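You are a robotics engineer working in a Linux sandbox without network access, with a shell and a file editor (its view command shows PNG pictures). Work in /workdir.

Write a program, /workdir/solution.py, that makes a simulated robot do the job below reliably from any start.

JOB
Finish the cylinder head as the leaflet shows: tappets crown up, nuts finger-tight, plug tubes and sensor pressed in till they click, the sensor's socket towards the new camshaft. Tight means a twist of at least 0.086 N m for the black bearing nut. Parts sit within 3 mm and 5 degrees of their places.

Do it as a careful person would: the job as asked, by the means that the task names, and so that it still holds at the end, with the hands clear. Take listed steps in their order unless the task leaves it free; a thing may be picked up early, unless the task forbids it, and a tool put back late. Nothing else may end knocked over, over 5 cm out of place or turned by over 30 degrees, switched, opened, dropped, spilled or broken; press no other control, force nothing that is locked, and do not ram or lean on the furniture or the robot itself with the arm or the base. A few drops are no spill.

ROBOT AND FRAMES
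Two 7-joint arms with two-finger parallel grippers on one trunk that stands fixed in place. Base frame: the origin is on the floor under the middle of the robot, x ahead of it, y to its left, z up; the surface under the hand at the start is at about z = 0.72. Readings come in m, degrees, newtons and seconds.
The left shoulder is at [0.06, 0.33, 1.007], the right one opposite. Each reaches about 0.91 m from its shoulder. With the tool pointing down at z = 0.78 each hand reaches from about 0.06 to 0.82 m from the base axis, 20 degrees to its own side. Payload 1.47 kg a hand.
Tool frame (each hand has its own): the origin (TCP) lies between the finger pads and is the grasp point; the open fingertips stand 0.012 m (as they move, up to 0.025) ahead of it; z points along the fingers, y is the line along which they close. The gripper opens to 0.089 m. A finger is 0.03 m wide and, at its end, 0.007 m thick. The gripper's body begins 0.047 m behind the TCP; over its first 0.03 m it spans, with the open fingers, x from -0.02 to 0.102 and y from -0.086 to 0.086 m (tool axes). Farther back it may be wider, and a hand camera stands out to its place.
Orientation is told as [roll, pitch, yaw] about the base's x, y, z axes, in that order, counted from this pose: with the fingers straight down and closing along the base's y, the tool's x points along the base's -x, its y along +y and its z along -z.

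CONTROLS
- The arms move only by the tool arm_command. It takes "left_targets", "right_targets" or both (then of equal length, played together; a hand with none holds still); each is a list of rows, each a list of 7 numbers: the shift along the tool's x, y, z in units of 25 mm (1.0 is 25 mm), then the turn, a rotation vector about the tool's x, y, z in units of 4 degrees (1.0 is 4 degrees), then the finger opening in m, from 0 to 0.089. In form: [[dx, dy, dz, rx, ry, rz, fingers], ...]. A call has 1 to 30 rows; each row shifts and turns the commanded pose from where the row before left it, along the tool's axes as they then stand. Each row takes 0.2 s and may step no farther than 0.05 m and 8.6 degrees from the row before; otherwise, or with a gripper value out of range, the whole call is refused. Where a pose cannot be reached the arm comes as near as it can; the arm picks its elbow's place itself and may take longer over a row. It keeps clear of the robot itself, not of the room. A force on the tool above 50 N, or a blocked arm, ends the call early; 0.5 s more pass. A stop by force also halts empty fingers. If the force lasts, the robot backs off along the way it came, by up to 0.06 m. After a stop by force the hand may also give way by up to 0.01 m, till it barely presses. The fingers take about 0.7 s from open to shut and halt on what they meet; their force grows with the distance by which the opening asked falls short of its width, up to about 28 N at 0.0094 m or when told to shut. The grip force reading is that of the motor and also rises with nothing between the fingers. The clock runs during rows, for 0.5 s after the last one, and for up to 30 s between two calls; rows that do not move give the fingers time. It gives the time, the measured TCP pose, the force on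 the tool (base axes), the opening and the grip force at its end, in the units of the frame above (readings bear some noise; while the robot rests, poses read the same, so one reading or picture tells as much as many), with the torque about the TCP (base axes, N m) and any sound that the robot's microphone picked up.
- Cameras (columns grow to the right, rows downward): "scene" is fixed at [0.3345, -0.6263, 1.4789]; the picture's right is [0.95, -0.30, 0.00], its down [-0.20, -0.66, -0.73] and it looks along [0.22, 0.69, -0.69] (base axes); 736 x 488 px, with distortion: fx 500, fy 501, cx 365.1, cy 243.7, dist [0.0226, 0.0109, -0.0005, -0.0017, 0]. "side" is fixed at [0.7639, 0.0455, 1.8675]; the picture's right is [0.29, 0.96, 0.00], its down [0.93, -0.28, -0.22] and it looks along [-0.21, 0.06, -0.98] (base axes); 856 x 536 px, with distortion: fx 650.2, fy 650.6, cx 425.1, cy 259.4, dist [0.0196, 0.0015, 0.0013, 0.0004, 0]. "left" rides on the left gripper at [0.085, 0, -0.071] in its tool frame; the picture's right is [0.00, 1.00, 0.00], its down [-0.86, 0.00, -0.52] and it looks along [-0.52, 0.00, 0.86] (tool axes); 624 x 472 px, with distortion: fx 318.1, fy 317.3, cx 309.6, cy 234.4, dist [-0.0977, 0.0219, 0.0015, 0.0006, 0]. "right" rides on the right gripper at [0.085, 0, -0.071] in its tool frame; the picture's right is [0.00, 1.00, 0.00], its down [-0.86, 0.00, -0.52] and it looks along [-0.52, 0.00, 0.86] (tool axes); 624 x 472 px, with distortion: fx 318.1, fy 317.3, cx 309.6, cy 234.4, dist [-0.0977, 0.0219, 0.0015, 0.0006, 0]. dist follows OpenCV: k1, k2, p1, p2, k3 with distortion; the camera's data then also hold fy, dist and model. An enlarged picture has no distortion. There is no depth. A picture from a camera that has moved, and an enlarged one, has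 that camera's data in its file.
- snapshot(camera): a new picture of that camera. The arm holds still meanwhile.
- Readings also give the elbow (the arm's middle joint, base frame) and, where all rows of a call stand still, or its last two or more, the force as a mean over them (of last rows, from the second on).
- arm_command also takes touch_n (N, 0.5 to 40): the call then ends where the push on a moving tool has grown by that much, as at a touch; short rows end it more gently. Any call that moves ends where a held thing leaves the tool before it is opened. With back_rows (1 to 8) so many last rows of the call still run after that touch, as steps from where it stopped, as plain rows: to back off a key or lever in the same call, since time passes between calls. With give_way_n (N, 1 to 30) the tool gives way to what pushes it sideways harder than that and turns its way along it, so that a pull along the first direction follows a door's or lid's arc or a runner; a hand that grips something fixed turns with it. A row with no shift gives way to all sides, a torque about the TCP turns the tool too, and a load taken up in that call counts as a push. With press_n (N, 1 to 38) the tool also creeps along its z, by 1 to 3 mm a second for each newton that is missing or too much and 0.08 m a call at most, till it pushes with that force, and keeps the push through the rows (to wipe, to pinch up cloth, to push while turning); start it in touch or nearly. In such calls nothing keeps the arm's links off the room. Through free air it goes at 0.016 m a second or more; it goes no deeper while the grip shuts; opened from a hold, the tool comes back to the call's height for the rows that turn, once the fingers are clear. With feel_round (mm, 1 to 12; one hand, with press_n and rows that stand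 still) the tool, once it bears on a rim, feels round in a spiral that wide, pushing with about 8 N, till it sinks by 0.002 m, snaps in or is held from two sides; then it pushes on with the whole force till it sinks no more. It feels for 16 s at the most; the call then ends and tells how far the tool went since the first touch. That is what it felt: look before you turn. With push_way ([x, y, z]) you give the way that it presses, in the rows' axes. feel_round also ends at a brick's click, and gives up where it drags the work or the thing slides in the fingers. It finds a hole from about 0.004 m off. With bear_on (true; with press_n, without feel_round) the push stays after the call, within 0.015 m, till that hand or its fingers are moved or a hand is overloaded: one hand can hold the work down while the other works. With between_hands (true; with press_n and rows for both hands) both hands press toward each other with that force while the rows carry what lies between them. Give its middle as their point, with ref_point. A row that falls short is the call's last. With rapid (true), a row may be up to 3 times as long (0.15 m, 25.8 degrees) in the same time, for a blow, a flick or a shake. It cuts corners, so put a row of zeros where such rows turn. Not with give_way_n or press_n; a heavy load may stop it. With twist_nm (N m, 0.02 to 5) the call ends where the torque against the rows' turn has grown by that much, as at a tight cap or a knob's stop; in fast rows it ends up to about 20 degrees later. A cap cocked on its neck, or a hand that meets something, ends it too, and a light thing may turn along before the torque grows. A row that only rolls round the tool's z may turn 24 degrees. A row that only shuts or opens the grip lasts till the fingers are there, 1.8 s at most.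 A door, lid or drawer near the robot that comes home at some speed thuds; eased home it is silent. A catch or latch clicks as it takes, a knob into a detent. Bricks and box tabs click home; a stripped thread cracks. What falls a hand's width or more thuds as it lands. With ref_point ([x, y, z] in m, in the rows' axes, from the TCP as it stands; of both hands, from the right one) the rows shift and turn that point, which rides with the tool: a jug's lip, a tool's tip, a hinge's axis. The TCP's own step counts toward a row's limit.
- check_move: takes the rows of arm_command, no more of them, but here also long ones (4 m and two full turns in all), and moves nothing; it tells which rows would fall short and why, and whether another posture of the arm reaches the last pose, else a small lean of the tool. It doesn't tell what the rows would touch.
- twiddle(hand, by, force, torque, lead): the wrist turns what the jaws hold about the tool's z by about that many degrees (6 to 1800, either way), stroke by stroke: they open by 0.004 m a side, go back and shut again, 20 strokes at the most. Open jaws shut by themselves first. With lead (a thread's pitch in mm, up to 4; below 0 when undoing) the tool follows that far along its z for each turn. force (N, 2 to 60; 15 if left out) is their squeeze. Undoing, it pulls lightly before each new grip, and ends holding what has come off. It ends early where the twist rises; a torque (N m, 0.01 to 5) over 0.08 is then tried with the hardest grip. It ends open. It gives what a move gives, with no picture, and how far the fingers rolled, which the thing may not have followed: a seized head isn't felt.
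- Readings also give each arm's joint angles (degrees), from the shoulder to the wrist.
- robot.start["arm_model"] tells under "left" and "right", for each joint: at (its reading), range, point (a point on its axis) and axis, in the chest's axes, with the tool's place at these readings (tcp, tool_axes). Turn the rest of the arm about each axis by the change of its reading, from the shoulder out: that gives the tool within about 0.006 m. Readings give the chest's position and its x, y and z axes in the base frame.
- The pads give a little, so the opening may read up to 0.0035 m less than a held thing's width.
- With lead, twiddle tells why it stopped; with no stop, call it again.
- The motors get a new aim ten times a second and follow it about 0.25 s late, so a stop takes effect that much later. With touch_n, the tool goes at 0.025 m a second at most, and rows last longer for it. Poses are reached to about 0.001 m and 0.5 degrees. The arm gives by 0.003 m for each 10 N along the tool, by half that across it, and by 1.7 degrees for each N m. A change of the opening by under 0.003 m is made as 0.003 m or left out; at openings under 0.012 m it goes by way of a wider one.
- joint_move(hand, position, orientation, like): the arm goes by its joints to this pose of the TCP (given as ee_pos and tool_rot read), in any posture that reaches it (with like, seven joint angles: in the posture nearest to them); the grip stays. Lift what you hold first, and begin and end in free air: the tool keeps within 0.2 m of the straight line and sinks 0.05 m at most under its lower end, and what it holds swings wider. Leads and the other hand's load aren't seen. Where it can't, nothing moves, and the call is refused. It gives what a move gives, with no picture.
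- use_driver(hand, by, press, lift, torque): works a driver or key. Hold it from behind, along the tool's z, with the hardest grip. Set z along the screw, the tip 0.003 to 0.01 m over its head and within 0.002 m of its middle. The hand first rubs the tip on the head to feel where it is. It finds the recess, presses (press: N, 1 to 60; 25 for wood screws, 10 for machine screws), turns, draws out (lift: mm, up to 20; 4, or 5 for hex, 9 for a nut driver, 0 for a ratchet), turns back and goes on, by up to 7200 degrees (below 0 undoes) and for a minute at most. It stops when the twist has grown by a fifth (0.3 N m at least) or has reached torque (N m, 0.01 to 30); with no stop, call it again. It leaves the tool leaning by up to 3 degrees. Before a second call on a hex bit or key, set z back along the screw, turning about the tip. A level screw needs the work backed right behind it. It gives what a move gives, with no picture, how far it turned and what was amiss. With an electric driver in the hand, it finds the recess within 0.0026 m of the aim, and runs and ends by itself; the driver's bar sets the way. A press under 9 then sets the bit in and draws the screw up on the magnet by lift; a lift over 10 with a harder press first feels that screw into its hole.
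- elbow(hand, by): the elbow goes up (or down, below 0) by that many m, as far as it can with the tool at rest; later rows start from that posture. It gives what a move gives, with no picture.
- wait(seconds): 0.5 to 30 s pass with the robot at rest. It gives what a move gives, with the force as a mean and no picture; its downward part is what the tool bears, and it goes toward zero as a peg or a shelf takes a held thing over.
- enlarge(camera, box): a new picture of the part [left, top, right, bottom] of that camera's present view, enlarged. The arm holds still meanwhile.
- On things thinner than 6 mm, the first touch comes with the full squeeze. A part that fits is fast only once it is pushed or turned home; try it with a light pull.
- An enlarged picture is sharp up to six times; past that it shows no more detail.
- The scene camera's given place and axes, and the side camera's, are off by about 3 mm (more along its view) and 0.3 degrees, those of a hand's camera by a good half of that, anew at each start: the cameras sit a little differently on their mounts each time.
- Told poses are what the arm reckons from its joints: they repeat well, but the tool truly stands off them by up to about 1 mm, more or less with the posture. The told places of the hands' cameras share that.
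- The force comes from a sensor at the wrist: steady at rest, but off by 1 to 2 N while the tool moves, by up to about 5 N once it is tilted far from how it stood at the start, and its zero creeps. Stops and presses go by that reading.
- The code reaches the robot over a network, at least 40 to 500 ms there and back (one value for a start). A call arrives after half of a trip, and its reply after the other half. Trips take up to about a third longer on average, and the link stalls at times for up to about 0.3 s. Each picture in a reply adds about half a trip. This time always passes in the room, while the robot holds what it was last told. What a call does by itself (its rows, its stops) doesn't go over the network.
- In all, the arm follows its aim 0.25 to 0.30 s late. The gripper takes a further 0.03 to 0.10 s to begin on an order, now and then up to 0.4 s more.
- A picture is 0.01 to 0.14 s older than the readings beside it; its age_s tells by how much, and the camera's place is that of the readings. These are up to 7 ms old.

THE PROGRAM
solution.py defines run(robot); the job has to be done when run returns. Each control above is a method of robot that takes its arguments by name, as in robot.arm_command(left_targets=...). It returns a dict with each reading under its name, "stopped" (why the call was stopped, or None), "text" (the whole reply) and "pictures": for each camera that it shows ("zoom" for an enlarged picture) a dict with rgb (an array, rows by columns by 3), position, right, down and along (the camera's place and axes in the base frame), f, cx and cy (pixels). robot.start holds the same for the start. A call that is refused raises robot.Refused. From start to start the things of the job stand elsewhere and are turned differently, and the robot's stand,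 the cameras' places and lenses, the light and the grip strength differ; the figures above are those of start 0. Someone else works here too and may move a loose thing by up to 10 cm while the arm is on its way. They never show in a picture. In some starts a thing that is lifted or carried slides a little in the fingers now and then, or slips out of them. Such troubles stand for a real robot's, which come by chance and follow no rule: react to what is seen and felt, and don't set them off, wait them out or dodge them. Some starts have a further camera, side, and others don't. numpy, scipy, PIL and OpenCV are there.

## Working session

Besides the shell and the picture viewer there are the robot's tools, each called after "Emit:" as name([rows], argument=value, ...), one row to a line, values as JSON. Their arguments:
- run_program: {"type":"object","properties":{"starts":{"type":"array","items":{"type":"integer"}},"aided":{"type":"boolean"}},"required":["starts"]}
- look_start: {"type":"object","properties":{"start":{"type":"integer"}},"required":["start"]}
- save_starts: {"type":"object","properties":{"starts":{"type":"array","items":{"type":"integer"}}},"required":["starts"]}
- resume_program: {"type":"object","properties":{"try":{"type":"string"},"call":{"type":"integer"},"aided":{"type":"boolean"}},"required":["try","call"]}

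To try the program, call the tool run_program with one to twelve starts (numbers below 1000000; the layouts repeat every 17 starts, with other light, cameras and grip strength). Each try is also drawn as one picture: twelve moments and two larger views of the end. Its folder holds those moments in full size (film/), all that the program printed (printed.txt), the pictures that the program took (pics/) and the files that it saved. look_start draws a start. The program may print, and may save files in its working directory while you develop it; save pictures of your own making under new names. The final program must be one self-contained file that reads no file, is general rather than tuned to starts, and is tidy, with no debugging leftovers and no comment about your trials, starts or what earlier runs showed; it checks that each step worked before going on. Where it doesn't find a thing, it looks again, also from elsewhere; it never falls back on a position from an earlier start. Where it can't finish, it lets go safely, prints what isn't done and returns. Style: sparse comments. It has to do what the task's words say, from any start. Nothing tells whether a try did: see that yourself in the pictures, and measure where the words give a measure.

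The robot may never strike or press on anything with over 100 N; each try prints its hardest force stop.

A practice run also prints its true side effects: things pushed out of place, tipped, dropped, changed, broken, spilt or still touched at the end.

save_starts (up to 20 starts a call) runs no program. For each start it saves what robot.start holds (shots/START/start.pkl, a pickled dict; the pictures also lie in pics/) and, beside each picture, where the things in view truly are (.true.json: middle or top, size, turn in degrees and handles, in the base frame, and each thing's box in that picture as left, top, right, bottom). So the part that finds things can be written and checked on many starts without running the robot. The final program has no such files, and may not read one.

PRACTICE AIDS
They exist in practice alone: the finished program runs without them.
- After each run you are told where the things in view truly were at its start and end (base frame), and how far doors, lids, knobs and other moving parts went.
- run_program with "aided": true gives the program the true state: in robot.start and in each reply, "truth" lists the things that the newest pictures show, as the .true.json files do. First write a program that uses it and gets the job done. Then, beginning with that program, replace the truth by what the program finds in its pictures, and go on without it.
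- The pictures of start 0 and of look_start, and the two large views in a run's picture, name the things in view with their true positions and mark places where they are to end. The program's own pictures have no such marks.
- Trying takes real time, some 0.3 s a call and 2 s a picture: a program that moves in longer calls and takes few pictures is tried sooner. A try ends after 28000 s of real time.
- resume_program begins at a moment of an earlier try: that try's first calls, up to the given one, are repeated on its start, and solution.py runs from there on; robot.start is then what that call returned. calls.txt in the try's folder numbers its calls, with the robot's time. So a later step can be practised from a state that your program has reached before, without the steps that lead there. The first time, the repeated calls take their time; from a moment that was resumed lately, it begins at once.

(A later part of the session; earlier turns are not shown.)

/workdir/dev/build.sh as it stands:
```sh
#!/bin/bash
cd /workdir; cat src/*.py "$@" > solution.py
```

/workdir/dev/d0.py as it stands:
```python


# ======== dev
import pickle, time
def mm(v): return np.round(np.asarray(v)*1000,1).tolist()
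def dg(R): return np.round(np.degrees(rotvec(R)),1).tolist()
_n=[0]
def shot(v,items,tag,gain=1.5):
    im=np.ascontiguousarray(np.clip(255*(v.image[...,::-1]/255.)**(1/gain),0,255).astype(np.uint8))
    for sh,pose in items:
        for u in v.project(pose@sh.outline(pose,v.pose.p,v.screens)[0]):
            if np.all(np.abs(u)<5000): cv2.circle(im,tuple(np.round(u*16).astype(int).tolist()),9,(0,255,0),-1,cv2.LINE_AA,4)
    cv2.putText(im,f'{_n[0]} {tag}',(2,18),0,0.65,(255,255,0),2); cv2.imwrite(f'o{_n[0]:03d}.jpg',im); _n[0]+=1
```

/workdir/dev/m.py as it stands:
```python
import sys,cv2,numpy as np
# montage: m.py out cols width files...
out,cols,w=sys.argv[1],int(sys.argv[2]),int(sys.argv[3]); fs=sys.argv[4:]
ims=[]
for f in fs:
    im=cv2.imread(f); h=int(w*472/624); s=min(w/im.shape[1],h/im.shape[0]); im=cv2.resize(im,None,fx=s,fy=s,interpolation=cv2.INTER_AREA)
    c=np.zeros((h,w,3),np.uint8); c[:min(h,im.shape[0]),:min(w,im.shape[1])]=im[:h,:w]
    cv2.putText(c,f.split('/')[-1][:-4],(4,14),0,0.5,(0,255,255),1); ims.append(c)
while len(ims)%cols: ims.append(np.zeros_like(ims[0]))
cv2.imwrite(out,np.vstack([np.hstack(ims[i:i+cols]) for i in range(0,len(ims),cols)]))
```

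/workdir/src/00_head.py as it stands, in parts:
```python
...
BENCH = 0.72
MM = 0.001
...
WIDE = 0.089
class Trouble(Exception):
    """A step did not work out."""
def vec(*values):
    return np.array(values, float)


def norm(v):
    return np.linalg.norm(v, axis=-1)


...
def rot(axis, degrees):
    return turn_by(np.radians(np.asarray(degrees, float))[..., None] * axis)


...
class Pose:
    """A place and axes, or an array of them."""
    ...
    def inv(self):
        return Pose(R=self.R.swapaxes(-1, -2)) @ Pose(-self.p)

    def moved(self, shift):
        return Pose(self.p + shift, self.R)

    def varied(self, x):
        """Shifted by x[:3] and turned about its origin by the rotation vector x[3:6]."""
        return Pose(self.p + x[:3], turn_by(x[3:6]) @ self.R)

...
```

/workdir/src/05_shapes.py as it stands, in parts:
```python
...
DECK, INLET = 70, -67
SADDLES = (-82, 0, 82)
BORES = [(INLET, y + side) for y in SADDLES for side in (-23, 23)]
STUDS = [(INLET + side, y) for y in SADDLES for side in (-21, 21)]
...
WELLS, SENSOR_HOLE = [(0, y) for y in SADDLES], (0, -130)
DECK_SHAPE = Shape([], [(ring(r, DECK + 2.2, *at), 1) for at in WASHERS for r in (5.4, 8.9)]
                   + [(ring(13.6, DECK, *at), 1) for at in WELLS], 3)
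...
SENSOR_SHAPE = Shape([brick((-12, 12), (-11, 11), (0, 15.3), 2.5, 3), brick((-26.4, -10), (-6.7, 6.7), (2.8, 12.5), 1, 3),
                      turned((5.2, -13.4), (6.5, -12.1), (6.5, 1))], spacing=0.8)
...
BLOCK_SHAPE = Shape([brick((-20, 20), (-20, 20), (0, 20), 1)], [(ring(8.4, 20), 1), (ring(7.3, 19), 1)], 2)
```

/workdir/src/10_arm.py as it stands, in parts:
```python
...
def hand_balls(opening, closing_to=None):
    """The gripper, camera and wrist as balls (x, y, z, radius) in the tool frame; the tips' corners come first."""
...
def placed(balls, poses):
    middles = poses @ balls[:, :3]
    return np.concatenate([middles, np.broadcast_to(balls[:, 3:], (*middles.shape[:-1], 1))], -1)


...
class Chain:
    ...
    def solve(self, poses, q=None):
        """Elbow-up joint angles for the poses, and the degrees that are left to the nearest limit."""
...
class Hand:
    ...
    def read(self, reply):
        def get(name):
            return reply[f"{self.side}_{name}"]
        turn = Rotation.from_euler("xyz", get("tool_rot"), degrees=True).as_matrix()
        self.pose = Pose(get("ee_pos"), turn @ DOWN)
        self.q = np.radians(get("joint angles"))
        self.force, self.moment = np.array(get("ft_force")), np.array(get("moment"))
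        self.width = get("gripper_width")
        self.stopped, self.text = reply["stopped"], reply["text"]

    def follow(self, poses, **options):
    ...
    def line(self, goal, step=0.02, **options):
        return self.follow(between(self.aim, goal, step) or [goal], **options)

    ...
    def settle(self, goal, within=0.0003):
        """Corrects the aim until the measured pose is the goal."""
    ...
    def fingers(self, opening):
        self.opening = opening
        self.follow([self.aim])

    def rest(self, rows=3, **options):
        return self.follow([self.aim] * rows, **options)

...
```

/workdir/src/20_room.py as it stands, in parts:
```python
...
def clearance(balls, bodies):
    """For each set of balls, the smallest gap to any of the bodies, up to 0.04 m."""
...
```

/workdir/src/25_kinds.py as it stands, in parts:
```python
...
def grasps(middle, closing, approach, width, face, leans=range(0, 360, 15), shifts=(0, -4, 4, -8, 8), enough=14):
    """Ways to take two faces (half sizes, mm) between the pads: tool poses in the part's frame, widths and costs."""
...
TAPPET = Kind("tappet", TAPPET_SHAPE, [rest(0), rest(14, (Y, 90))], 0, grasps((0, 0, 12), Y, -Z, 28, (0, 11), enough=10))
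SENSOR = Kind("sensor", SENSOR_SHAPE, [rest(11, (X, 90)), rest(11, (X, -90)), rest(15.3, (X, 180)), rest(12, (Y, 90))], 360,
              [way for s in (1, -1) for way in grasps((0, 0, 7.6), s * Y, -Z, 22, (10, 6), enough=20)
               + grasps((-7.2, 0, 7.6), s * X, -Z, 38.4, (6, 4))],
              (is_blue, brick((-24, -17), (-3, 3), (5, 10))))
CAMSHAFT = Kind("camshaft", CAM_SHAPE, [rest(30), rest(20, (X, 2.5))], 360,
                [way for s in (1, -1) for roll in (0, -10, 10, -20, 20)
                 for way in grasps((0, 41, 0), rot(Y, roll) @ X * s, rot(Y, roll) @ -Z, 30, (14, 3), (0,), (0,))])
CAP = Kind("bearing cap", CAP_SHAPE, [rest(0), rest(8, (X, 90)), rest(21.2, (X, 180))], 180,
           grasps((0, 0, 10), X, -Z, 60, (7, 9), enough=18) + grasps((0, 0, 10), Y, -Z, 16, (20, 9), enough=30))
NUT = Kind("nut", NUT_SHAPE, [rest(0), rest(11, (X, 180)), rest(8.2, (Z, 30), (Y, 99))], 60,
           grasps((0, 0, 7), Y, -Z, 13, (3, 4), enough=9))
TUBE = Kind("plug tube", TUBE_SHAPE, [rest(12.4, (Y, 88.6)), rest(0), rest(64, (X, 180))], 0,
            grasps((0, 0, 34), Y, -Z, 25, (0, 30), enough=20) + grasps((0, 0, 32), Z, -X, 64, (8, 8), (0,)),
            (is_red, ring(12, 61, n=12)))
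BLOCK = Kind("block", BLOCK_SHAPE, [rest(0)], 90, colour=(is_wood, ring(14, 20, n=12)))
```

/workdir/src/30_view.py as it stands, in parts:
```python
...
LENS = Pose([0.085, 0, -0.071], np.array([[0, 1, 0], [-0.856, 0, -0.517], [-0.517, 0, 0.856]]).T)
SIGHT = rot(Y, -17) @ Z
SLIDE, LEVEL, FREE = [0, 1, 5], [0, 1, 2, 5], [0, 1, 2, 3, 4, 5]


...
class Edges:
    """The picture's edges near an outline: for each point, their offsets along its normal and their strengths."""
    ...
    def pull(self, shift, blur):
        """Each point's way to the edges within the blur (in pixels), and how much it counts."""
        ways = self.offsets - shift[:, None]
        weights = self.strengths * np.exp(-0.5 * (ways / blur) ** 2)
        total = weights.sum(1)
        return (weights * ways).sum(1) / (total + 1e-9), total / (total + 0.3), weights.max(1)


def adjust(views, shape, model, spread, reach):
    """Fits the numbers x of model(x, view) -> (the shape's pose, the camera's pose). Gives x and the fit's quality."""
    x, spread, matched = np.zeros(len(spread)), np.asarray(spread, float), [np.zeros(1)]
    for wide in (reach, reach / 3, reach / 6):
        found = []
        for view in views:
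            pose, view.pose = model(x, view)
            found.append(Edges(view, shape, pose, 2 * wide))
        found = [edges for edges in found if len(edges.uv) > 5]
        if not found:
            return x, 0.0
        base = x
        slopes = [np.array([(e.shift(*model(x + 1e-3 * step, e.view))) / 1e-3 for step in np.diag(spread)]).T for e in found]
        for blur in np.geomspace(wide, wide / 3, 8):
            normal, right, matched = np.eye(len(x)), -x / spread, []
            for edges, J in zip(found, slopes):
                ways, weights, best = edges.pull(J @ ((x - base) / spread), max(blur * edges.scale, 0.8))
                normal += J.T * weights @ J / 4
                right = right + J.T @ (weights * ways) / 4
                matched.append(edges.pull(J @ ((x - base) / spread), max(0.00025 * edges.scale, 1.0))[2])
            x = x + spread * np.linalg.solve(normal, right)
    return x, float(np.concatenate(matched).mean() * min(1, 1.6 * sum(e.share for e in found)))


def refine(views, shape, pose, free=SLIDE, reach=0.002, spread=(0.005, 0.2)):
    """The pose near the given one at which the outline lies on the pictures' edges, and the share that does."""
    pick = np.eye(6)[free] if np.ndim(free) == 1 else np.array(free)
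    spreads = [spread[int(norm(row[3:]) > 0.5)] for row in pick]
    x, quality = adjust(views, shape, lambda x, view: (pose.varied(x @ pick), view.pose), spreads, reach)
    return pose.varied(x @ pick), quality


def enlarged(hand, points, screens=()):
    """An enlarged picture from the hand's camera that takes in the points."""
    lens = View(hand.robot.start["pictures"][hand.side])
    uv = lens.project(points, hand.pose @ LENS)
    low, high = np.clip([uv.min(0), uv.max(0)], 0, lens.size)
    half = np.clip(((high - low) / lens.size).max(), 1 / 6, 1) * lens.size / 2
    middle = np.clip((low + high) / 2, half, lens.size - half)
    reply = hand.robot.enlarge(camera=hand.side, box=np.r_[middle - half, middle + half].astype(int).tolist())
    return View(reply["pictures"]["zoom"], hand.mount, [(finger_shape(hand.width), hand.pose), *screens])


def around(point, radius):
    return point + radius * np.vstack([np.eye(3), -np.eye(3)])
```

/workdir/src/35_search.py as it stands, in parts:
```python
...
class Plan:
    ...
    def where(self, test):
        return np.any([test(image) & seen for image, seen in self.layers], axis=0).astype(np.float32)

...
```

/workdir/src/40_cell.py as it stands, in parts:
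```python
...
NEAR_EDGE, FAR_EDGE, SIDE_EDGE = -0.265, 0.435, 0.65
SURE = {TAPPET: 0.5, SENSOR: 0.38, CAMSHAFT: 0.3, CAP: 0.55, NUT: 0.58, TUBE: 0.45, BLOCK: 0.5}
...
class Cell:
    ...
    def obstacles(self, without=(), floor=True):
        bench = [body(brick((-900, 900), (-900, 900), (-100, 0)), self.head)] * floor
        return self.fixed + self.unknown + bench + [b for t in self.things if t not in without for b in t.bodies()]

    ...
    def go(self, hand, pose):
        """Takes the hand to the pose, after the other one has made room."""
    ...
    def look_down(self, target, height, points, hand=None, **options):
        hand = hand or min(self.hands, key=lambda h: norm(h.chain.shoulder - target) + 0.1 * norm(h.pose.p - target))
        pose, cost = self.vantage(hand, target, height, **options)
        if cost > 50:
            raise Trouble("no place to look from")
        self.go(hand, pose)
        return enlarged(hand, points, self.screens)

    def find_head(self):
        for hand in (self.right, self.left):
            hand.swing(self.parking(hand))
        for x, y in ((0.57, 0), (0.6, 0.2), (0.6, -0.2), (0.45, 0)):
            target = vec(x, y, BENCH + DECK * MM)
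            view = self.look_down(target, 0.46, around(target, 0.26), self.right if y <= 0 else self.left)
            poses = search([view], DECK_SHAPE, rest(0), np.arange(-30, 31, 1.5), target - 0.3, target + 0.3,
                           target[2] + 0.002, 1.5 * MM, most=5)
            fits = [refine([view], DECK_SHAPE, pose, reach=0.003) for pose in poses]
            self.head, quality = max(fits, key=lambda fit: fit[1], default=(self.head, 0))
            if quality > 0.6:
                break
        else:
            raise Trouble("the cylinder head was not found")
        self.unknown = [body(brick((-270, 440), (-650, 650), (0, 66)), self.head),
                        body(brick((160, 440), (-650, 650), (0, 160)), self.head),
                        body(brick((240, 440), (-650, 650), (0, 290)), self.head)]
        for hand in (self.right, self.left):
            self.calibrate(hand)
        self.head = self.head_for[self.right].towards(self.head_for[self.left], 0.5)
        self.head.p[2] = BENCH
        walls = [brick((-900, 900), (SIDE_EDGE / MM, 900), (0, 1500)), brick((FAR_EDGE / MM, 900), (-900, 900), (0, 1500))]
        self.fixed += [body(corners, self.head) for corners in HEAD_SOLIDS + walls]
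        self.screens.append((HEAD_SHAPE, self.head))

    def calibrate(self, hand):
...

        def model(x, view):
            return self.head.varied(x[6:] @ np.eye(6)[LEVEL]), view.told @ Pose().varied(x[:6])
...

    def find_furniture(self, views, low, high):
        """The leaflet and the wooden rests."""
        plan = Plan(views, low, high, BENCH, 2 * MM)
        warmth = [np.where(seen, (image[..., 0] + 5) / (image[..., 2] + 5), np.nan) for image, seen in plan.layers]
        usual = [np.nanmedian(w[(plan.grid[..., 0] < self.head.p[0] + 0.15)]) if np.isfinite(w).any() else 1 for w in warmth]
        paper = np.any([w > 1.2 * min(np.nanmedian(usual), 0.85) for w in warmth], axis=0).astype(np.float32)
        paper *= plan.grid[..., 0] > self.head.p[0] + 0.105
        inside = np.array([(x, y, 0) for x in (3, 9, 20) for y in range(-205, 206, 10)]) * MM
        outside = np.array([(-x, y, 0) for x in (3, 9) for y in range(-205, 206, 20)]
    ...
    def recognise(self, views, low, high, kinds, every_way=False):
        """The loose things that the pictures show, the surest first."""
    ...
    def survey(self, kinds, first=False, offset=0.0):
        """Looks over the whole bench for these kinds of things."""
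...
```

```bash
cd /workdir && python3 - <<'EOF'
s=open('src/30_view.py').read()
s=s.replace("SLIDE, LEVEL, FREE = [0, 1, 5], [0, 1, 2, 5], [0, 1, 2, 3, 4, 5]\n",'''

def freedoms(shifts, turns, axes=np.eye(3)):
    """The ways in which a pose may be off, and roughly how far (mm, degrees)."""
    rows = np.diag(np.r_[np.multiply(shifts, MM), np.radians(turns)]) @ np.kron(np.eye(2), axes.T)
    return rows[norm(rows) > 0]


SLIDE = freedoms((5, 5, 0), (0, 0, 12))
''')
a=s.index('def refine'); b=s.index('def enlarged')
s=s[:a]+'''def refine(views, shape, pose, free=SLIDE, reach=0.003):
    """The pose near the given one at which the outline lies on the pictures' edges, and the share that does."""
    x, quality = adjust(views, shape, lambda x, view: (pose.varied(x @ free), view.pose), len(free), reach)
    return pose.varied(x @ free), quality


'''+s[b:]
a=s.index('def adjust'); b=s.index('def refine')
s=s[:a]+'''def adjust(views, shape, model, count, reach):
    """Fits the numbers x of model(x, view) -> (the shape's pose, the camera's pose). Gives x and the fit's quality."""
    x = np.zeros(count)
    for wide in (reach, reach / 3, reach / 6):
        found = []
        for view in views:
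            pose, view.pose = model(x, view)
            found.append(Edges(view, shape, pose, 2 * wide))
        found, base = [edges for edges in found if len(edges.uv) > 5], x
        if not found:
            return x, 0.0
        slopes = [np.array([e.shift(*model(x + 1e-3 * step, e.view)) / 1e-3 for step in np.eye(count)]).T for e in found]
        for blur in np.geomspace(wide, wide / 3, 8):
            normal, right = np.eye(count), -x
            for edges, J in zip(found, slopes):
                ways, weights, _ = edges.pull(J @ (x - base), max(blur * edges.scale, 0.8))
                normal, right = normal + J.T * weights @ J / 4, right + J.T @ (weights * ways) / 4
            x = x + np.linalg.solve(normal, right)
    matched = [e.pull(J @ (x - base), max(0.00025 * e.scale, 1.0))[2] for e, J in zip(found, slopes)]
    return x, float(np.concatenate(matched).mean() * min(1, 2 * sum(e.share for e in found)))


'''+s[b:]
open('src/30_view.py','w').write(s)
s=open('src/35_search.py').read().replace(", reach=0.003)",")")
open('src/35_search.py','w').write(s)
s=open('src/40_cell.py').read().replace("pose, reach=0.003)","pose)")
a=s.index('        def model(x, view)'); b=s.index('    def find_furniture')
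s=s[:a]+'''        mount, place = freedoms((1.5,) * 3, (0.2,) * 3), freedoms((3, 3, 0.3), (0, 0, 0.5))

        def model(x, view):
            return self.head.varied(x[6:] @ place), view.told @ Pose().varied(x[:6] @ mount)
        x, quality = adjust(views, DECK_SHAPE, model, 10, 0.003)
        if quality < 0.5:
            raise Trouble(f"the {hand.side} camera does not show the deck clearly")
        hand.mount, self.head_for[hand] = x[:6] @ mount, self.head.varied(x[6:] @ place)

'''+s[b:]
s+='''
    def screens_for(self, *without):
        return self.screens + [(t.kind.shape, t.pose) for t in self.things if t not in without]

    def relocate(self, thing):
        """Looks for a loose thing round its last known place, and notes its neighbours."""
        kinds = [kind for kind in SURE if kind is thing.kind or kind is not CAMSHAFT and any(
            other.kind is kind and not other.fitted for other in self.things)]
        target = thing.middle
        self.things.remove(thing)
        for radius in (0.06, 0.14):
            radius = max(radius, thing.kind.radius + radius - 0.035)
            view = self.look_down(target, 0.2 + radius, around(target, radius))
            for other in self.recognise([view], target - radius, target + radius, kinds, every_way=radius > 0.1):
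                same = [t for t in self.things if norm(t.middle - other.middle) < 0.012]
                if other.kind is thing.kind and not same and thing not in self.things:
                    thing.pose = other.pose
                    self.things.append(thing)
                elif same and same[0].kind is other.kind and not same[0].fitted:
                    same[0].pose = other.pose
            if thing in self.things:
                return
        raise Trouble(f"a {thing.kind.name} is no longer where it was")
'''
open('src/40_cell.py','w').write(s)
EOF
cat > src/50_handling.py <<'EOF'


# ---------------------------------------------------------------- choosing grasps

class Place:
    """Where a part is to be put; entry is how far it goes in there."""

    def __init__(self, kind, pose, entry=0.0):
        self.kind, self.pose, self.entry, self.thing = kind, pose, entry, None


class Choice:
    """For each grasp of a kind of part: what it costs a hand to use it at a pose, with the tool's pose and the room."""

    def __init__(self, cell, hand, kind, pose, without=(), fitting=False):
        bodies = cell.obstacles(without, floor=False)
        tools = (pose @ kind.alike)[:, None] @ kind.grasps[None]
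        lean, cant = np.degrees(np.arccos(np.clip(-tools.R[..., 2, 2], -1, 1))), np.degrees(np.abs(tools.R[..., 2, 1]))
        costs = np.where((lean < (23 if fitting else 63)) & (cant < 23), (0.3 if fitting else 0.04) * lean + 0.2 * cant, np.inf)
        if fitting:
            costs += 4 * np.abs((cell.head.inv @ (tools.p + 0.085 * tools.R[..., 0]))[..., 1] - 0.04)
        rooms = np.zeros(costs.shape)
        for width in np.unique(kind.widths):
            balls = hand_balls(width + 0.004, width)
            lowest = (tools.R[..., 2, :] @ balls[:8, :3].T).min(-1) + tools.p[..., 2] - BENCH
            costs[(kind.widths == width) & (lowest < 0.0018)] = np.inf
            chosen = np.isfinite(costs) & (kind.widths == width)
            if chosen.any():
                spheres = placed(balls, tools[chosen])
                rooms[chosen] = np.minimum(clearance(spheres, bodies), clearance(spheres + [0, 0, 0.012, 0], bodies))
                costs[chosen] += 300 * np.maximum(0, 0.004 - lowest[chosen])
                costs[chosen] += np.where((spheres[:, 8:, 2] - spheres[:, 8:, 3]).min(1) < BENCH + 0.001, np.inf, 0)
        costs += np.where(rooms < 0.0007, np.inf, 700 * np.maximum(0, 0.005 - rooms))
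        chosen = np.isfinite(costs)
        if chosen.any():
            keys = np.round(np.c_[tools.p[chosen] / 0.02, 20 * tools.R[chosen].reshape(-1, 9)]).astype(int)
            _, first, back = np.unique(keys, axis=0, return_index=True, return_inverse=True)
            low = tools[chosen][first]
            q, slack = hand.chain.solve(low)
            slack = np.minimum(slack, hand.chain.solve(low.moved(0.08 * Z), q)[1])
            slack[clearance(hand.chain.balls(q), bodies) < 0.02] = -1
            roll = np.maximum(0, np.degrees(np.abs(q[:, 6])) - 100)
            costs[chosen] += np.where(slack < 2, np.inf, 0.15 * np.maximum(0, 12 - slack) + 0.02 * roll)[back.ravel()]
        best = costs.argmin(0), np.arange(costs.shape[1])
        self.hand, self.costs, self.rooms, self.tools = hand, costs[best], rooms[best], tools[best]
        self.turns = (pose.inv @ pose @ kind.alike)[best[0]]


class Move:
    """One hand takes a thing by one grasp and puts it in a place."""

    def __init__(self, thing, place, begin, end):
        costs = begin.costs + end.costs + thing.kind.costs
        k = costs.argmin()
        self.thing, self.place, self.hand, self.cost = thing, place, begin.hand, costs[k]
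        self.grasp, self.width = thing.kind.grasps[k], thing.kind.widths[k]
        self.pick_turn, self.place_turn = begin.turns[k], end.turns[k]
        self.pick_opening, self.place_opening = [min(WIDE, self.width + 2 * np.clip(c.rooms[k] / 2 + 0.002, 0.0025, 0.006))
                                                 for c in (begin, end)]


def stopovers(cell, thing):
    """Places on the way, for a change of grip or of hand."""
    kind = thing.kind
    xs, ys = np.meshgrid(np.arange(NEAR_EDGE + 0.06, 0.15, 0.02), np.arange(-0.5, 0.5, 0.02))
    spots = cell.head @ np.c_[xs.ravel(), ys.ravel(), np.full(xs.size, 0.03)]
    room = clearance(np.c_[spots, np.full(len(spots), 0.03 + kind.radius)][:, None], cell.obstacles([thing], floor=False))
    far = np.array([norm((spots - hand.chain.shoulder)[:, :2]) for hand in cell.hands])
    chosen = []
    for costs in (far.max(0), np.abs(far.min(0) - 0.45) + 0.3 * norm(spots - thing.middle)):
        costs = costs + 3 * (0.04 - room) + 9 * (room < 0) + 2 * np.maximum(0, 0.34 - spots[:, 0])
        for _ in range(2):
            chosen.append(spots[costs.argmin()] * [1, 1, 0])
            costs[norm(spots - spots[costs.argmin()]) < 0.12] += 9
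    places = []
    if kind is SENSOR:
        places += [Place(kind, Pose(block.pose @ (0.02 * Z), rot(Z, yaw)), 0.0134) for block in cell.things
                   if block.kind is BLOCK for yaw in range(0, 360, 45)]
    for lie in kind.rests:
        upright = abs(lie.R[2, 2]) > 0.99
        for yaw in range(0, (kind.period or 1) if upright else 360, 45):
            pose = Pose(R=rot(Z, yaw)) @ lie
            places += [Place(kind, pose.moved(at - (pose @ kind.middle) * [1, 1, 0])) for at in chosen[::1 if upright else 2]]
    return places


def plan_move(cell, things, goal):
    """The next move towards the goal: the thing goes there directly, or by as few stopovers as can be."""
    kind, known = goal.kind, {}

    def choice(hand, where, thing):
        if (hand, where) not in known:
            known[hand, where] = Choice(cell, hand, kind, where.pose, [thing], where is goal)
        return known[hand, where]

    def link(thing, begin, end):
        return min((Move(thing, end, choice(hand, begin, thing), choice(hand, end, thing)) for hand in cell.hands
                    if np.isfinite(choice(hand, end, thing).costs).any()), key=lambda m: m.cost, default=None)

    direct = [move for move in (link(thing, thing, goal) for thing in things) if move and np.isfinite(move.cost)]
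    if direct:
        return min(direct, key=lambda move: move.cost)
    for thing in things:
        places, ahead = stopovers(cell, thing), {goal: 0.0}
        for _ in range(3):
            costs = {place: min(link(thing, place, end).cost + cost for end, cost in ahead.items()) for place in places
                     if any(link(thing, place, end) for end in ahead)}
            ahead = dict(sorted(((p, c) for p, c in costs.items() if np.isfinite(c)), key=lambda item: item[1])[:24])
            moves = [(move.cost + cost, move) for place, cost in ahead.items()
                     if (move := link(thing, thing, place)) and np.isfinite(move.cost)]
            if moves:
                return min(moves, key=lambda item: item[0])[1]
    raise Trouble(f"no way to bring a {kind.name} to its place")


# ---------------------------------------------------------------- handling

class Job(Cell):
    def __init__(self, robot):
        super().__init__(robot)
        self.places = []

    def lay_out(self):
        for kind, spots, height, entry in (
                (TAPPET, BORES, DECK - 12.4, 12.4), (SENSOR, [SENSOR_HOLE], DECK, 13.4), (CAMSHAFT, [(INLET, 0)], 95, 48),
                (CAP, [(INLET, y) for y in SADDLES], 95, 34), (NUT, STUDS, 115, 14), (TUBE, WELLS, DECK - 12.4, 12.4)):
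            self.places += [Place(kind, self.head @ Pose(vec(*at, height) * MM), entry * MM) for at in spots]

    def pick(self, move):
        hand, thing, kind = move.hand, move.thing, move.thing.kind
        planned = thing.pose
        hand.opening = move.pick_opening
        self.go(hand, (planned @ move.pick_turn @ move.grasp).moved(0.07 * Z))
        hand.fingers(move.pick_opening)
        view = enlarged(hand, around(thing.middle, kind.radius + 0.008), self.screens_for(thing))
        pose, quality = refine([view], kind.shape, planned)
        if quality < 0.75 * SURE[kind] or norm(pose @ kind.middle - thing.middle) > 0.005:
            raise Trouble(f"the {kind.name} is not where it was")
        thing.pose = pose
        tool = pose @ move.pick_turn @ move.grasp
        hand.line(tool.moved(0.05 * Z))
        hand.settle(tool.moved(0.05 * Z), 0.0006)
        if not hand.shift(-0.05 * Z, 0.005, touch_n=4):
            raise Trouble(f"the fingers met something at the {kind.name}")
        hand.settle(tool, 0.0004)
        hand.fingers(0.0)
        if not -0.0045 < hand.width - move.width < 0.0035:
            hand.fingers(move.pick_opening)
            raise Trouble(f"the fingers did not close well on the {kind.name}")
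        hand.held, hand.grip = thing, (pose @ move.pick_turn).inv @ hand.pose
        shift = (hand.grip.inv @ move.grasp).p[1]
        hand.grip = hand.grip @ Pose([0, shift, 0])
        if not hand.shift(0.05 * Z, 0.01):
            raise Trouble(f"the {kind.name} did not come up with the hand")

    def see_grip(self, hand):
        """Measures how the part sits in the fingers."""
        kind, guess = hand.held.kind, hand.pose @ hand.grip.inv
        view = enlarged(hand, around(guess @ kind.middle, kind.radius + 0.004))
        pose, quality = refine([view], kind.shape, guess, freedoms((3, 0.5, 3), (0, 6, 0), hand.pose.R))
        hand.grip = pose.inv @ hand.pose
        return quality

    def see_deck(self, hand):
        """The head's pose as this hand sees it from where it is."""
        head, eye = self.head_for[hand], hand.pose @ LENS.p
        middle = (eye + hand.pose.p) / 2
        middle = vec(head.p[0] - 0.015, middle[1], BENCH + DECK * MM)
        held = [(hand.held.kind.shape, hand.pose @ hand.grip.inv)] if hand.held else []
        view = enlarged(hand, middle + np.array([(x, y, 0) for x in (-0.06, 0.06) for y in (-0.075, 0.075)]),
                        self.screens_for(hand.held) + held)
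        return refine([view], DECK_SHAPE, head, freedoms((0.5, 0.5, 0.3), (0, 0, 0.05)), 0.0015)[0]

    def fit(self, move):
        hand, place, thing = move.hand, move.place, move.thing
        hover = max(place.entry + 0.02, BENCH + 0.145 - place.pose.p[2])
        self.go(hand, (place.pose @ move.place_turn @ hand.grip).moved(hover * Z))
        self.see_grip(hand)
        goal = self.see_deck(hand) @ self.head.inv @ place.pose
        tool = goal @ move.place_turn @ hand.grip
        above = tool.moved((place.entry + 0.003) * Z)
        hand.line(above.moved(0.01 * Z), 0.01)
        hand.line(above, 0.005, touch_n=4)
        hand.settle(above, 0.0002)
        hand.shift(-(place.entry + 0.006) * Z, 0.003, touch_n=4)
        gap = hand.pose.p[2] - tool.p[2]
        print("gap", mm(gap), hand.force, mm(hand.pose.p - tool.p))
        if gap > 0.002:
            hand.rest(2, press_n=10, feel_round=3)
            print(hand.text[:400], mm(hand.pose.p - tool.p))
        hand.fingers(move.place_opening)
        hand.held, thing.pose, thing.fitted, place.thing = None, place.pose, True, thing
        hand.shift(hover * Z)
EOF
cat >> dev/d0.py <<'EOF'
_refine=refine
import sys
def refine(views,shape,pose,*a,**k):
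    p,q=_refine(views,shape,pose,*a,**k); who=sys._getframe(1).f_code.co_name
    if who in SHOW:
        d=pose.inv@p; print(f'  {_n[0]} {who} q={q:.2f}',mm(p.p-pose.p),dg(p.R@pose.R.T)); shot(views[0],[(shape,p)],f'{who} {q:.2f}')
    return p,q
SHOW={'pick','see_grip','see_deck'}
def start(robot,kinds):
    j=Job(robot); j.find_head(); j.survey(kinds,True); j.lay_out(); return j
EOF
cat > dev/d1.py <<'EOF'
def run(robot):
    j=start(robot,[TAPPET,CAP,TUBE])
    for place in j.places[:6]:
        t=time.time(); m=plan_move(j,[t for t in j.things if t.kind is place.kind and not t.fitted],place)
        print(m.hand.side,round(m.cost,1),mm(m.grasp.p),dg(m.grasp.R),m.place is place,round(time.time()-t,1))
        j.pick(m); print('w',m.hand.width); j.fit(m)
EOF
dev/build.sh dev/d0.py dev/d1.py
```

```text
(no output)
```

Emit:
run_program(starts=[5])

```text
start 5: the program crashed; ended at 343 s after 196 calls; force stops 0; side effects: none; picture: runs/014_start5/film.png
truly, at the start (base frame, m): bucket tappet middle [0.617, 0.19, 0.732], turned -87.0 degrees; bucket tappet middle [0.383, 0.204, 0.732], turned 64.0 degrees; bucket tappet middle [0.569, 0.195, 0.732], turned -92.0 degrees; bucket tappet middle [0.337, 0.145, 0.732], turned 6.0 degrees; bucket tappet middle [0.716, 0.111, 0.732], turned 175.0 degrees; bucket tappet middle [0.405, 0.143, 0.732], turned 104.0 degrees; inlet camshaft middle [0.327, -0.089, 0.75], turned -90.0 degrees; bearing cap middle [0.672, -0.066, 0.73], turned 53.0 degrees; bearing cap middle [0.658, -0.19, 0.73], turned -35.0 degrees; bearing cap middle [0.373, -0.32, 0.73], turned 55.0 degrees; black bearing nut middle [0.437, -0.439, 0.725], turned 137.0 degrees; black bearing nut middle [0.393, -0.494,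 0.725], turned -169.0 degrees; plug tube middle [0.64, 0.336, 0.733], turned -39.0 degrees; black bearing nut middle [0.472, -0.32, 0.725], turned 75.0 degrees; black bearing nut middle [0.372, -0.428, 0.725], turned 41.0 degrees; plug tube middle [0.639, 0.038, 0.733], turned -154.0 degrees
truly, at the end (base frame, m): bucket tappet middle [0.587, 0.199, 0.732], turned -82.0 degrees; bucket tappet middle [0.448, -0.161, 0.788], turned -173.0 degrees; bucket tappet middle [0.448, -0.043, 0.788], turned -77.0 degrees; bucket tappet middle [0.448, -0.207, 0.788], turned 72.0 degrees; bucket tappet middle [0.448, -0.079, 0.788], turned -168.0 degrees; bucket tappet middle [0.448, -0.125, 0.788], turned -139.0 degrees; inlet camshaft middle [0.327, -0.089, 0.75], turned -90.0 degrees; bearing cap middle [0.672, -0.066, 0.73], turned 53.0 degrees; bearing cap middle [0.658, -0.19, 0.73], turned -35.0 degrees; bearing cap middle [0.373, -0.32, 0.73], turned 55.0 degrees; black bearing nut middle [0.437, -0.439, 0.725], turned 137.0 degrees; black bearing nut middle [0.393, -0.494, 0.725], turned -169.0 degrees; plug tube middle [0.64, 0.336, 0.733], turned -39.0 degrees; black bearing nut middle [0.472, -0.32, 0.725], turned 75.0 degrees; black bearing nut middle [0.372, -0.428, 0.725], turned 41.0 degrees; plug tube middle [0.639, 0.038, 0.733], turned -154.0 degrees
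ee_grip q=0.80 [-0.6, -0.4, 0.6] [0.5, -0.0, -0.0]
  8 see_deck q=0.87 [0.1, -0.1, -0.0] [0.0, 0.0, -0.0]
gap -0.7 [ 0.2 -0.6 -0.1] [0.1, -0.4, -0.7]
left 4.6 [4.0, 0.0, 39.0] [0.0, 180.0, 0.0] True 8.9
  9 pick q=0.85 [0.6, 1.7, 0.0] [0.0, 0.0, -3.7]
w 0.0275
  10 see_grip q=0.74 [2.0, -0.1, -0.2] [-0.3, 0.0, 0.0]
  11 see_deck q=0.92 [0.5, 0.1, -0.2] [0.0, 0.0, 0.0]
gap 10.8 [-0.1  1.3  0. ] [0.4, 0.2, 10.8]
t: 271.3
left_ee_pos: [0.4481, -0.0737, 0.8154]
left_tool_rot: [-0.1, 0.0, 89.5]
left_ft_force: [0.2, 0.5, 0.7]
left_mean force: [-0.57, 2.36, 5.29]
left_moment: [-0.02, 0.04, 0.02]
left_gripper_width: 0.0275
left_gripper_force: 27.4
left_joint angles: [44.4, 27.6, 2.0, 106.0, -1.3, 46.4, -43.5]
left_elbow: [0.1889, 0.201, 1.2418]
right_ee_pos: [0.33, -0.5522, 1.1296]
right_tool_rot: [0.0, 0.1, -1 [-0.0, 1.0, -1.2]
left 4.5 [-4.0, 0.0, 39.0] [0.0, 180.0, 0.0] True 7.8
  12 pick q=0.80 [2.3, 0.3, 0.0] [0.0, 0.0, -1.0]
w 0.0272
  13 see_grip q=0.65 [2.2, -0.1, 0.2] [-0.5, 0.0, 0.0]
  14 see_deck q=0.94 [0.3, 0.0, -0.1] [0.0, 0.0, 0.0]
gap 11.1 [-0.2  1.1  0.1] [0.3, 0.0, 11.1]
t: 324.5
left_ee_pos: [0.4476, -0.0453, 0.8158]
left_tool_rot: [-0.6, 0.6, 91.4]
left_ft_force: [9.9, -3.6, 5.5]
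left_mean force: [0.32, 0.57, 6.9]
left_moment: [-0.11, -0.15, -0.03]
left_gripper_width: 0.0272
left_gripper_force: 28.0
left_joint angles: [40.6, 23.8, 3.7, 112.3, -2.3, 43.1, -42.9]
left_elbow: [0.1841, 0.2191, 1.2538]
right_ee_pos: [0.3301, -0.5523, 1.1295]
right_tool_rot: [0.0, 0.1 [-0.2, 1.7, -0.6]
left 4.3 [4.0, 0.0, 39.0] [0.0, 180.0, 0.0] True 4.0
  15 pick q=0.80 [0.7, 1.0, 0.0] [0.0, 0.0, -4.1]
w 0.0282
Traceback (most recent call last):
  File "solution.py", line 1168, in run
    j.pick(m); print('w',m.hand.width); j.fit(m)
                                        ~~~~~^^^
  File "solution.py", line 1123, in fit
    self.go(hand, (place.pose @ move.place_turn @ hand.grip).moved(hover * Z))
    ~~~~~~~^^^^^^^^^^^^^^^^^^^^^^^^^^^^^^^^^^^^^^^^^^^^^^^^^^^^^^^^^^^^^^^^^^^
  File "solution.py", line 801, in go
    raise Trouble(f"the {mover.side} arm was stopped on its way ({mover.stopped})")
<run_path>.Trouble: the left arm was stopped on its way (stopped in row 2 (left hand): the held thing left the tool; the commanded pose is now the measured one)
```

```bash
cd /workdir && grep -E "^(  [0-9]|gap|left [0-9]|w )" runs/014_start5/printed.txt | head -17; grep -iE "sank|felt|sunk|touch|round" runs/014_start5/printed.txt | head -3; python3 dev/m.py /tmp/m.png 4 470 runs/014_start5/o0{00,01,02,04,09,10,11,13}.jpg
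```

```text
  0 pick q=0.74 [-0.9, -2.7, 0.0] [0.0, 0.0, -1.4]
w 0.0282
  1 see_grip q=0.80 [-0.3, -0.1, 0.1] [0.4, -0.0, -0.0]
  2 see_deck q=0.65 [-0.0, -0.2, 0.2] [0.0, 0.0, -0.0]
gap 10.6 [-0.6  0.2 -0.8] [0.2, -0.2, 10.6]
  3 pick q=0.74 [-1.1, -1.6, 0.0] [0.0, 0.0, 2.8]
w 0.0275
  4 see_grip q=0.78 [-0.2, -0.5, 0.1] [0.5, -0.0, -0.0]
  5 see_deck q=0.90 [0.1, -0.1, 0.2] [0.0, 0.0, -0.0]
gap -1.0 [-0.1  0.   0.1] [0.1, -0.4, -1.0]
  6 pick q=0.76 [-0.0, 0.2, 0.0] [0.0, 0.0, 4.6]
w 0.0282
  7 see_grip q=0.80 [-0.6, -0.4, 0.6] [0.5, -0.0, -0.0]
  8 see_deck q=0.87 [0.1, -0.1, -0.0] [0.0, 0.0, -0.0]
gap -0.7 [ 0.2 -0.6 -0.1] [0.1, -0.4, -0.7]
left 4.6 [4.0, 0.0, 39.0] [0.0, 180.0, 0.0] True 8.9
  9 pick q=0.85 [0.6, 1.7, 0.0] [0.0, 0.0, -3.7]
```

View /tmp/m.png

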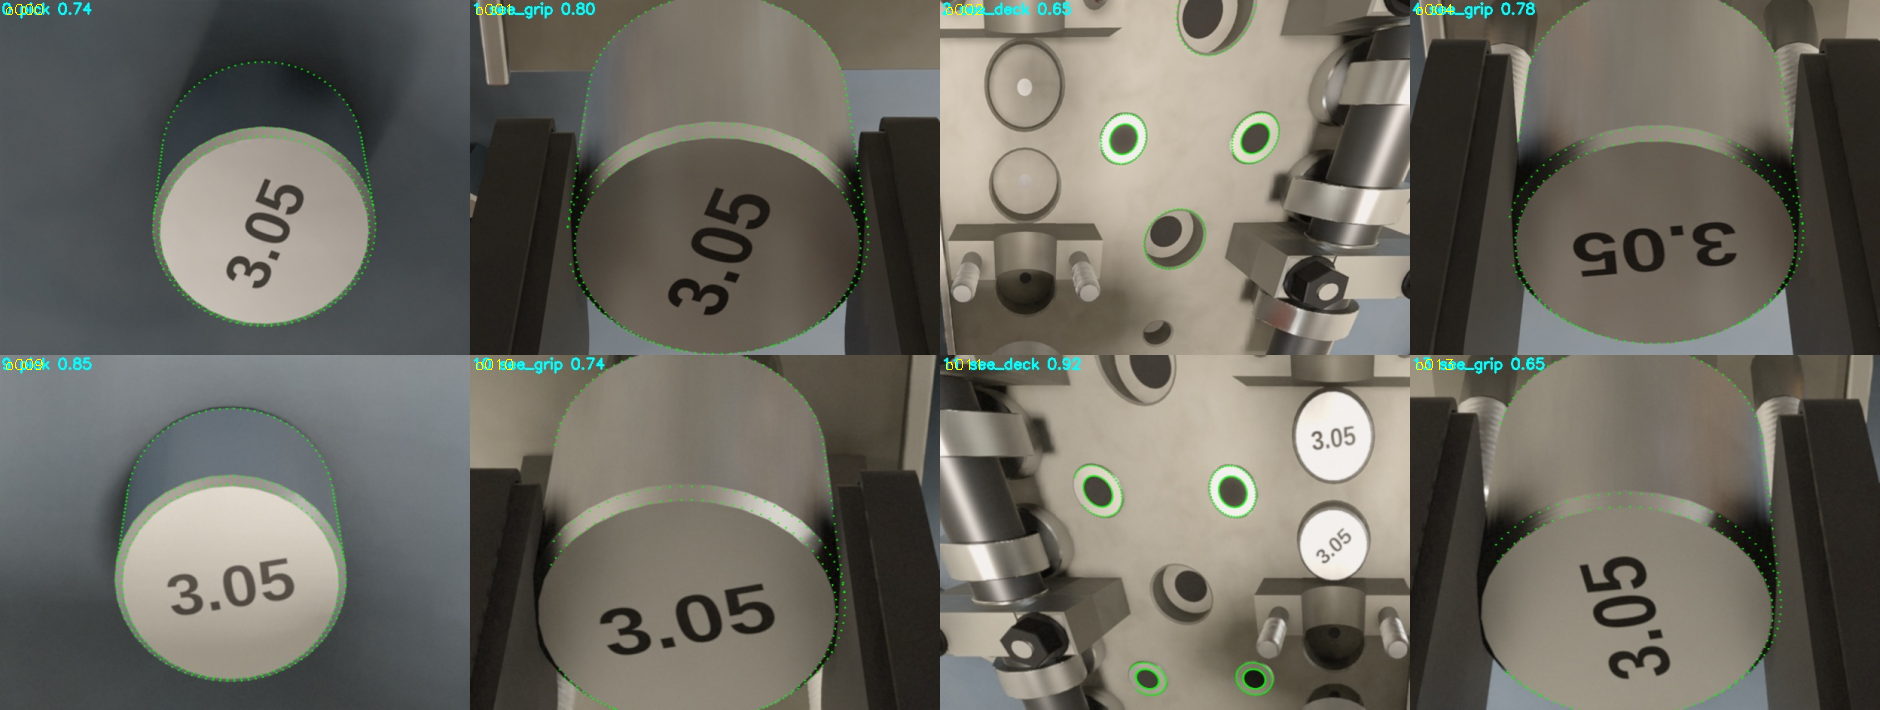

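```bash
cd /workdir
python3 - <<'EOF'
s=open('src/50_handling.py').read()
s=s.replace("DECK - 12.4, 12.4","DECK - 13.6, 13.6").replace("freedoms((3, 0.5, 3)","freedoms((3, 1.5, 3)")
s=s[:s.index('    def fit(self')]+'''    def lower(self, hand, tool, entry, force=9):
        """Brings the held part down into its place. Gives how far it stays above it."""
        above = tool.moved((entry + 0.003) * Z)
        if not (hand.line(above.moved(0.008 * Z), 0.01) and hand.line(above, 0.004, touch_n=5)):
            raise Trouble(f"the {hand.held.kind.name} met something on its way down")
        hand.settle(above, 0.0002)
        hand.shift(-(entry + 0.008) * Z, 0.003, touch_n=force)
        log("  lower", mm(hand.pose.p - tool.p), hand.force, hand.stopped)
        return hand.pose.p[2] - tool.p[2]

    def release(self, hand, opening, height=0.06):
        hand.fingers(opening)
        hand.held.pose, hand.held = hand.pose @ hand.grip.inv, None
        hand.shift(height * Z, 0.01)

    def set_down(self, move):
        hand, place = move.hand, move.place
        self.go(hand, (place.pose @ move.place_turn @ hand.grip).moved((place.entry + 0.05) * Z))
        self.see_grip(hand)
        goal = place.pose
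        if place.entry:
            block = next(thing for thing in self.things if thing.kind is BLOCK)
            view = enlarged(hand, around(block.middle, 0.035), self.screens_for(block, hand.held)
                            + [(SENSOR_SHAPE, hand.pose @ hand.grip.inv)])
            block.pose, quality = refine([view], BLOCK_SHAPE, block.pose, freedoms((4, 4, 1), (0, 0, 5)))
            goal = Pose(block.pose @ (0.02 * Z), goal.R)
        self.lower(hand, goal @ move.place_turn @ hand.grip, place.entry + 0.002, 4)
        self.release(hand, move.place_opening)

    def fit(self, move):
        hand, place, thing = move.hand, move.place, move.thing
        hover = max(place.entry + 0.02, BENCH + 0.145 - place.pose.p[2])
        self.go(hand, (place.pose @ move.place_turn @ hand.grip).moved(hover * Z))
        self.see_grip(hand)
        goal = self.see_deck(hand) @ self.head.inv @ place.pose
        tool = goal @ move.place_turn @ hand.grip
        gap = self.lower(hand, tool, place.entry)
        self.seat(move, tool, gap)
        self.release(hand, move.place_opening, hover)
        thing.pose, thing.fitted, place.thing = place.pose, True, thing
'''
open('src/50_handling.py','w').write(s)
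s=open('src/10_arm.py').read()
s=s.replace("""        self.stopped, self.text = reply["stopped"], reply["text"]
""","""        self.stopped, self.text, self.reply = reply["stopped"], reply["text"], reply
""")
open('src/10_arm.py','w').write(s)
s=open('dev/d0.py').read()
s=s.replace("print(f'  {_n","log(f'  {_n").replace("_n=[0]","_n=[0]\ndef log(*a):\n    with open('log.txt','a') as f: print(*a,file=f)\ndef extra(h): return {k:v for k,v in h.reply.items() if not any(w in k for w in ('left_','right_','chest','text','pictures','truth'))}, [l for l in h.text.split('\\n') if not l.startswith(('left_','right_','chest','t:'))]")
s=s.replace("'see_deck'}","'see_deck','set_down'}")
s=s.replace("j.lay_out(); return j","j.lay_out()\n    for h in j.hands: log(h.side,mm(h.mount[:3]),np.degrees(h.mount[3:]).round(2),mm(j.head_for[h].p))\n    return j")
s+='''
def do(j,place):
    things=[t for t in j.things if t.kind is place.kind and not t.fitted]
    for _ in range(4):
        t=time.time(); m=plan_move(j,things,place)
        log(place.kind.name,m.hand.side,'cost',round(m.cost,1),'grasp',mm(m.grasp.p),dg(m.grasp.R),'to',mm(m.place.pose.p),'plan s',round(time.time()-t,1))
        j.pick(m); log('  w',m.hand.width,m.hand.force)
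        if m.place is place: return j.fit(m)
        j.set_down(m); things=[m.thing]
'''
open('dev/d0.py','w').write(s)
EOF
cat > dev/d1.py <<'EOF'
import traceback
def seat(self,move,tool,gap):
    h=move.hand; k=move.thing.kind
    def st(tag): log('  ',tag,mm(h.pose.p-tool.p),h.force,h.moment,h.width,extra(h))
    if k in (SENSOR,TUBE):
        for f in (10,18,26):
            h.rest(6,press_n=f); st(f'press{f}')
    if k is CAP and gap>0.002: h.rest(2,press_n=10,feel_round=3); st('feel')
    if k is NUT:
        for i in range(3):
            h.read(self.robot.twiddle(hand=h.side,by=1800,force=15,torque=0.12,lead=1.25)); h.aim=h.pose; st('twiddle')
            if 'tight' in h.text or 'twist' in h.text: break
        return
    g=h.grip; self.see_grip(h); log('   part-goal',mm((h.pose@h.grip.inv).p-(tool@g.inv).p))
Job.seat=seat
def run(robot):
    j=start(robot,list(SURE))
    for i in (0,6,7,8,11,17):
        try: do(j,j.places[i])
        except Exception: log(traceback.format_exc()[-700:]); break
EOF
dev/build.sh dev/d0.py dev/d1.py
```

```text
(no output)
```

Emit:
run_program(starts=[22])

```text
start 22: the program ran to its end; ended at 230 s after 100 calls; force stops 0; side effects: none; picture: runs/015_start22/film.png
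truly, at the start (base frame, m): bucket tappet middle [0.617, 0.19, 0.732], turned -87.0 degrees; bucket tappet middle [0.383, 0.204, 0.732], turned 64.0 degrees; bucket tappet middle [0.569, 0.195, 0.732], turned -92.0 degrees; bucket tappet middle [0.337, 0.145, 0.732], turned 7.0 degrees; bucket tappet middle [0.716, 0.111, 0.732], turned 175.0 degrees; bucket tappet middle [0.405, 0.144, 0.732], turned 104.0 degrees; inlet camshaft middle [0.327, -0.089, 0.75], turned -90.0 degrees; bearing cap middle [0.672, -0.066, 0.73], turned 53.0 degrees; bearing cap middle [0.658, -0.19, 0.73], turned -35.0 degrees; bearing cap middle [0.373, -0.319, 0.73], turned 55.0 degrees; black bearing nut middle [0.437, -0.439, 0.725], turned 137.0 degrees; black bearing nut middle [0.393, -0.494, 0.725], turned -169.0 degrees; plug tube middle [0.64, 0.336, 0.733], turned -39.0 degrees; black bearing nut middle [0.472, -0.32, 0.725], turned 75.0 degrees; black bearing nut middle [0.372, -0.428, 0.725], turned 41.0 degrees; plug tube middle [0.639, 0.038, 0.733], turned -154.0 degrees
truly, at the end (base frame, m): bucket tappet middle [0.617, 0.19, 0.732], turned -87.0 degrees; bucket tappet middle [0.383, 0.204, 0.732], turned 64.0 degrees; bucket tappet middle [0.569, 0.195, 0.732], turned -92.0 degrees; bucket tappet middle [0.448, -0.207, 0.788], turned 120.0 degrees; bucket tappet middle [0.716, 0.111, 0.732], turned 175.0 degrees; bucket tappet middle [0.405, 0.144, 0.732], turned 104.0 degrees; inlet camshaft middle [0.327, -0.089, 0.75], turned -90.0 degrees; bearing cap middle [0.672, -0.066, 0.73], turned 53.0 degrees; bearing cap middle [0.658, -0.19, 0.73], turned -35.0 degrees; bearing cap middle [0.373, -0.319, 0.73], turned 55.0 degrees; black bearing nut middle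 [0.437, -0.439, 0.725], turned 137.0 degrees; black bearing nut middle [0.393, -0.494, 0.725], turned -169.0 degrees; plug tube middle [0.64, 0.336, 0.733], turned -39.0 degrees; black bearing nut middle [0.472, -0.32, 0.725], turned 75.0 degrees; black bearing nut middle [0.372, -0.428, 0.725], turned 41.0 degrees; plug tube middle [0.639, 0.038, 0.733], turned -154.0 degrees
```

```bash
cd /workdir && cat $(ls -d runs/* | tail -1)/log.txt
```

```text
left [1.0, -1.8, -0.2] [ 0.04  0.04 -0.03] [514.4, -100.8, 719.6]
right [-1.7, 1.3, 3.2] [0.02 0.11 0.04] [515.4, -101.1, 720.1]
tappet right cost 5.2 grasp [4.0, 0.0, 42.0] [0.0, 180.0, 0.0] to [448.2, -206.1, 776.4] plan s 15.8
  0 pick q=0.74 [0.5, 0.4, 0.0] [0.0, 0.0, 4.7]
  w 0.0276 [ 0.   0.1 -0.7]
  1 see_grip q=0.68 [-0.5, 0.7, -0.1] [0.3, 0.0, -0.0]
  2 see_deck q=0.61 [-0.1, 0.3, -0.0] [0.0, 0.0, 0.0]
  lower [-0.5, -0.4, -0.5] [-0.5  0.   0.7] stopped in row 8 (right hand): the force on the tool changed by as much as was asked; the commanded pose now lies on the row's line, as far along as the tool got
  3 see_grip q=0.46 [0.5, 0.9, 0.4] [2.2, 0.0, 0.0]
   part-goal [0.1, 0.4, -0.0]
sensor right cost 0.1 grasp [-7.2, -16.7, 7.6] [-69.3, -69.3, -69.3] to [315.0, 142.9, 731.0] plan s 14.4
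  4 pick q=0.75 [-0.1, 1.1, 0.0] [0.0, 0.0, 1.3]
  w 0.0379 [ 0.3  0.2 -0.5]
  5 see_grip q=0.55 [-0.7, 1.3, -0.8] [5.8, 5.7, 0.0]
  lower [-0.0, 0.8, 1.4] [ 0.1  0.3 -0.1] stopped in row 4 (right hand): the force on the tool changed by as much as was asked; the commanded pose now lies on the row's line, as far along as the tool got
sensor right cost 9.1 grasp [-7.2, -19.3, 25.0] [-110.4, 110.4, 29.6] to [568.0, -371.6, 740.0] plan s 18.0
op in stops) and mover.follow(fall)
                                      ~~~~~~~~~~~^^^^^^^
  File "solution.py", line 356, in swing
    self.read(self.robot.joint_move(hand=self.side, position=pose.p.tolist(), orientation=angles.tolist(),
              ~~~~~~~~~~~~~~~~~~~~~^^^^^^^^^^^^^^^^^^^^^^^^^^^^^^^^^^^^^^^^^^^^^^^^^^^^^^^^^^^^^^^^^^^^^^^
                                    like=like.tolist()))
                                    ^^^^^^^^^^^^^^^^^^^
    return self._answer()
           ~~~~~~~~~~~~^^
Refused: it found no way there; nothing moved
```

```bash
cd /workdir && python3 dev/m.py /tmp/m.png 3 470 runs/015_start22/o00{1,2,3,4,5}.jpg $(ls runs/015_start22/film/* | tail -1)
```

```text
(no output)
```

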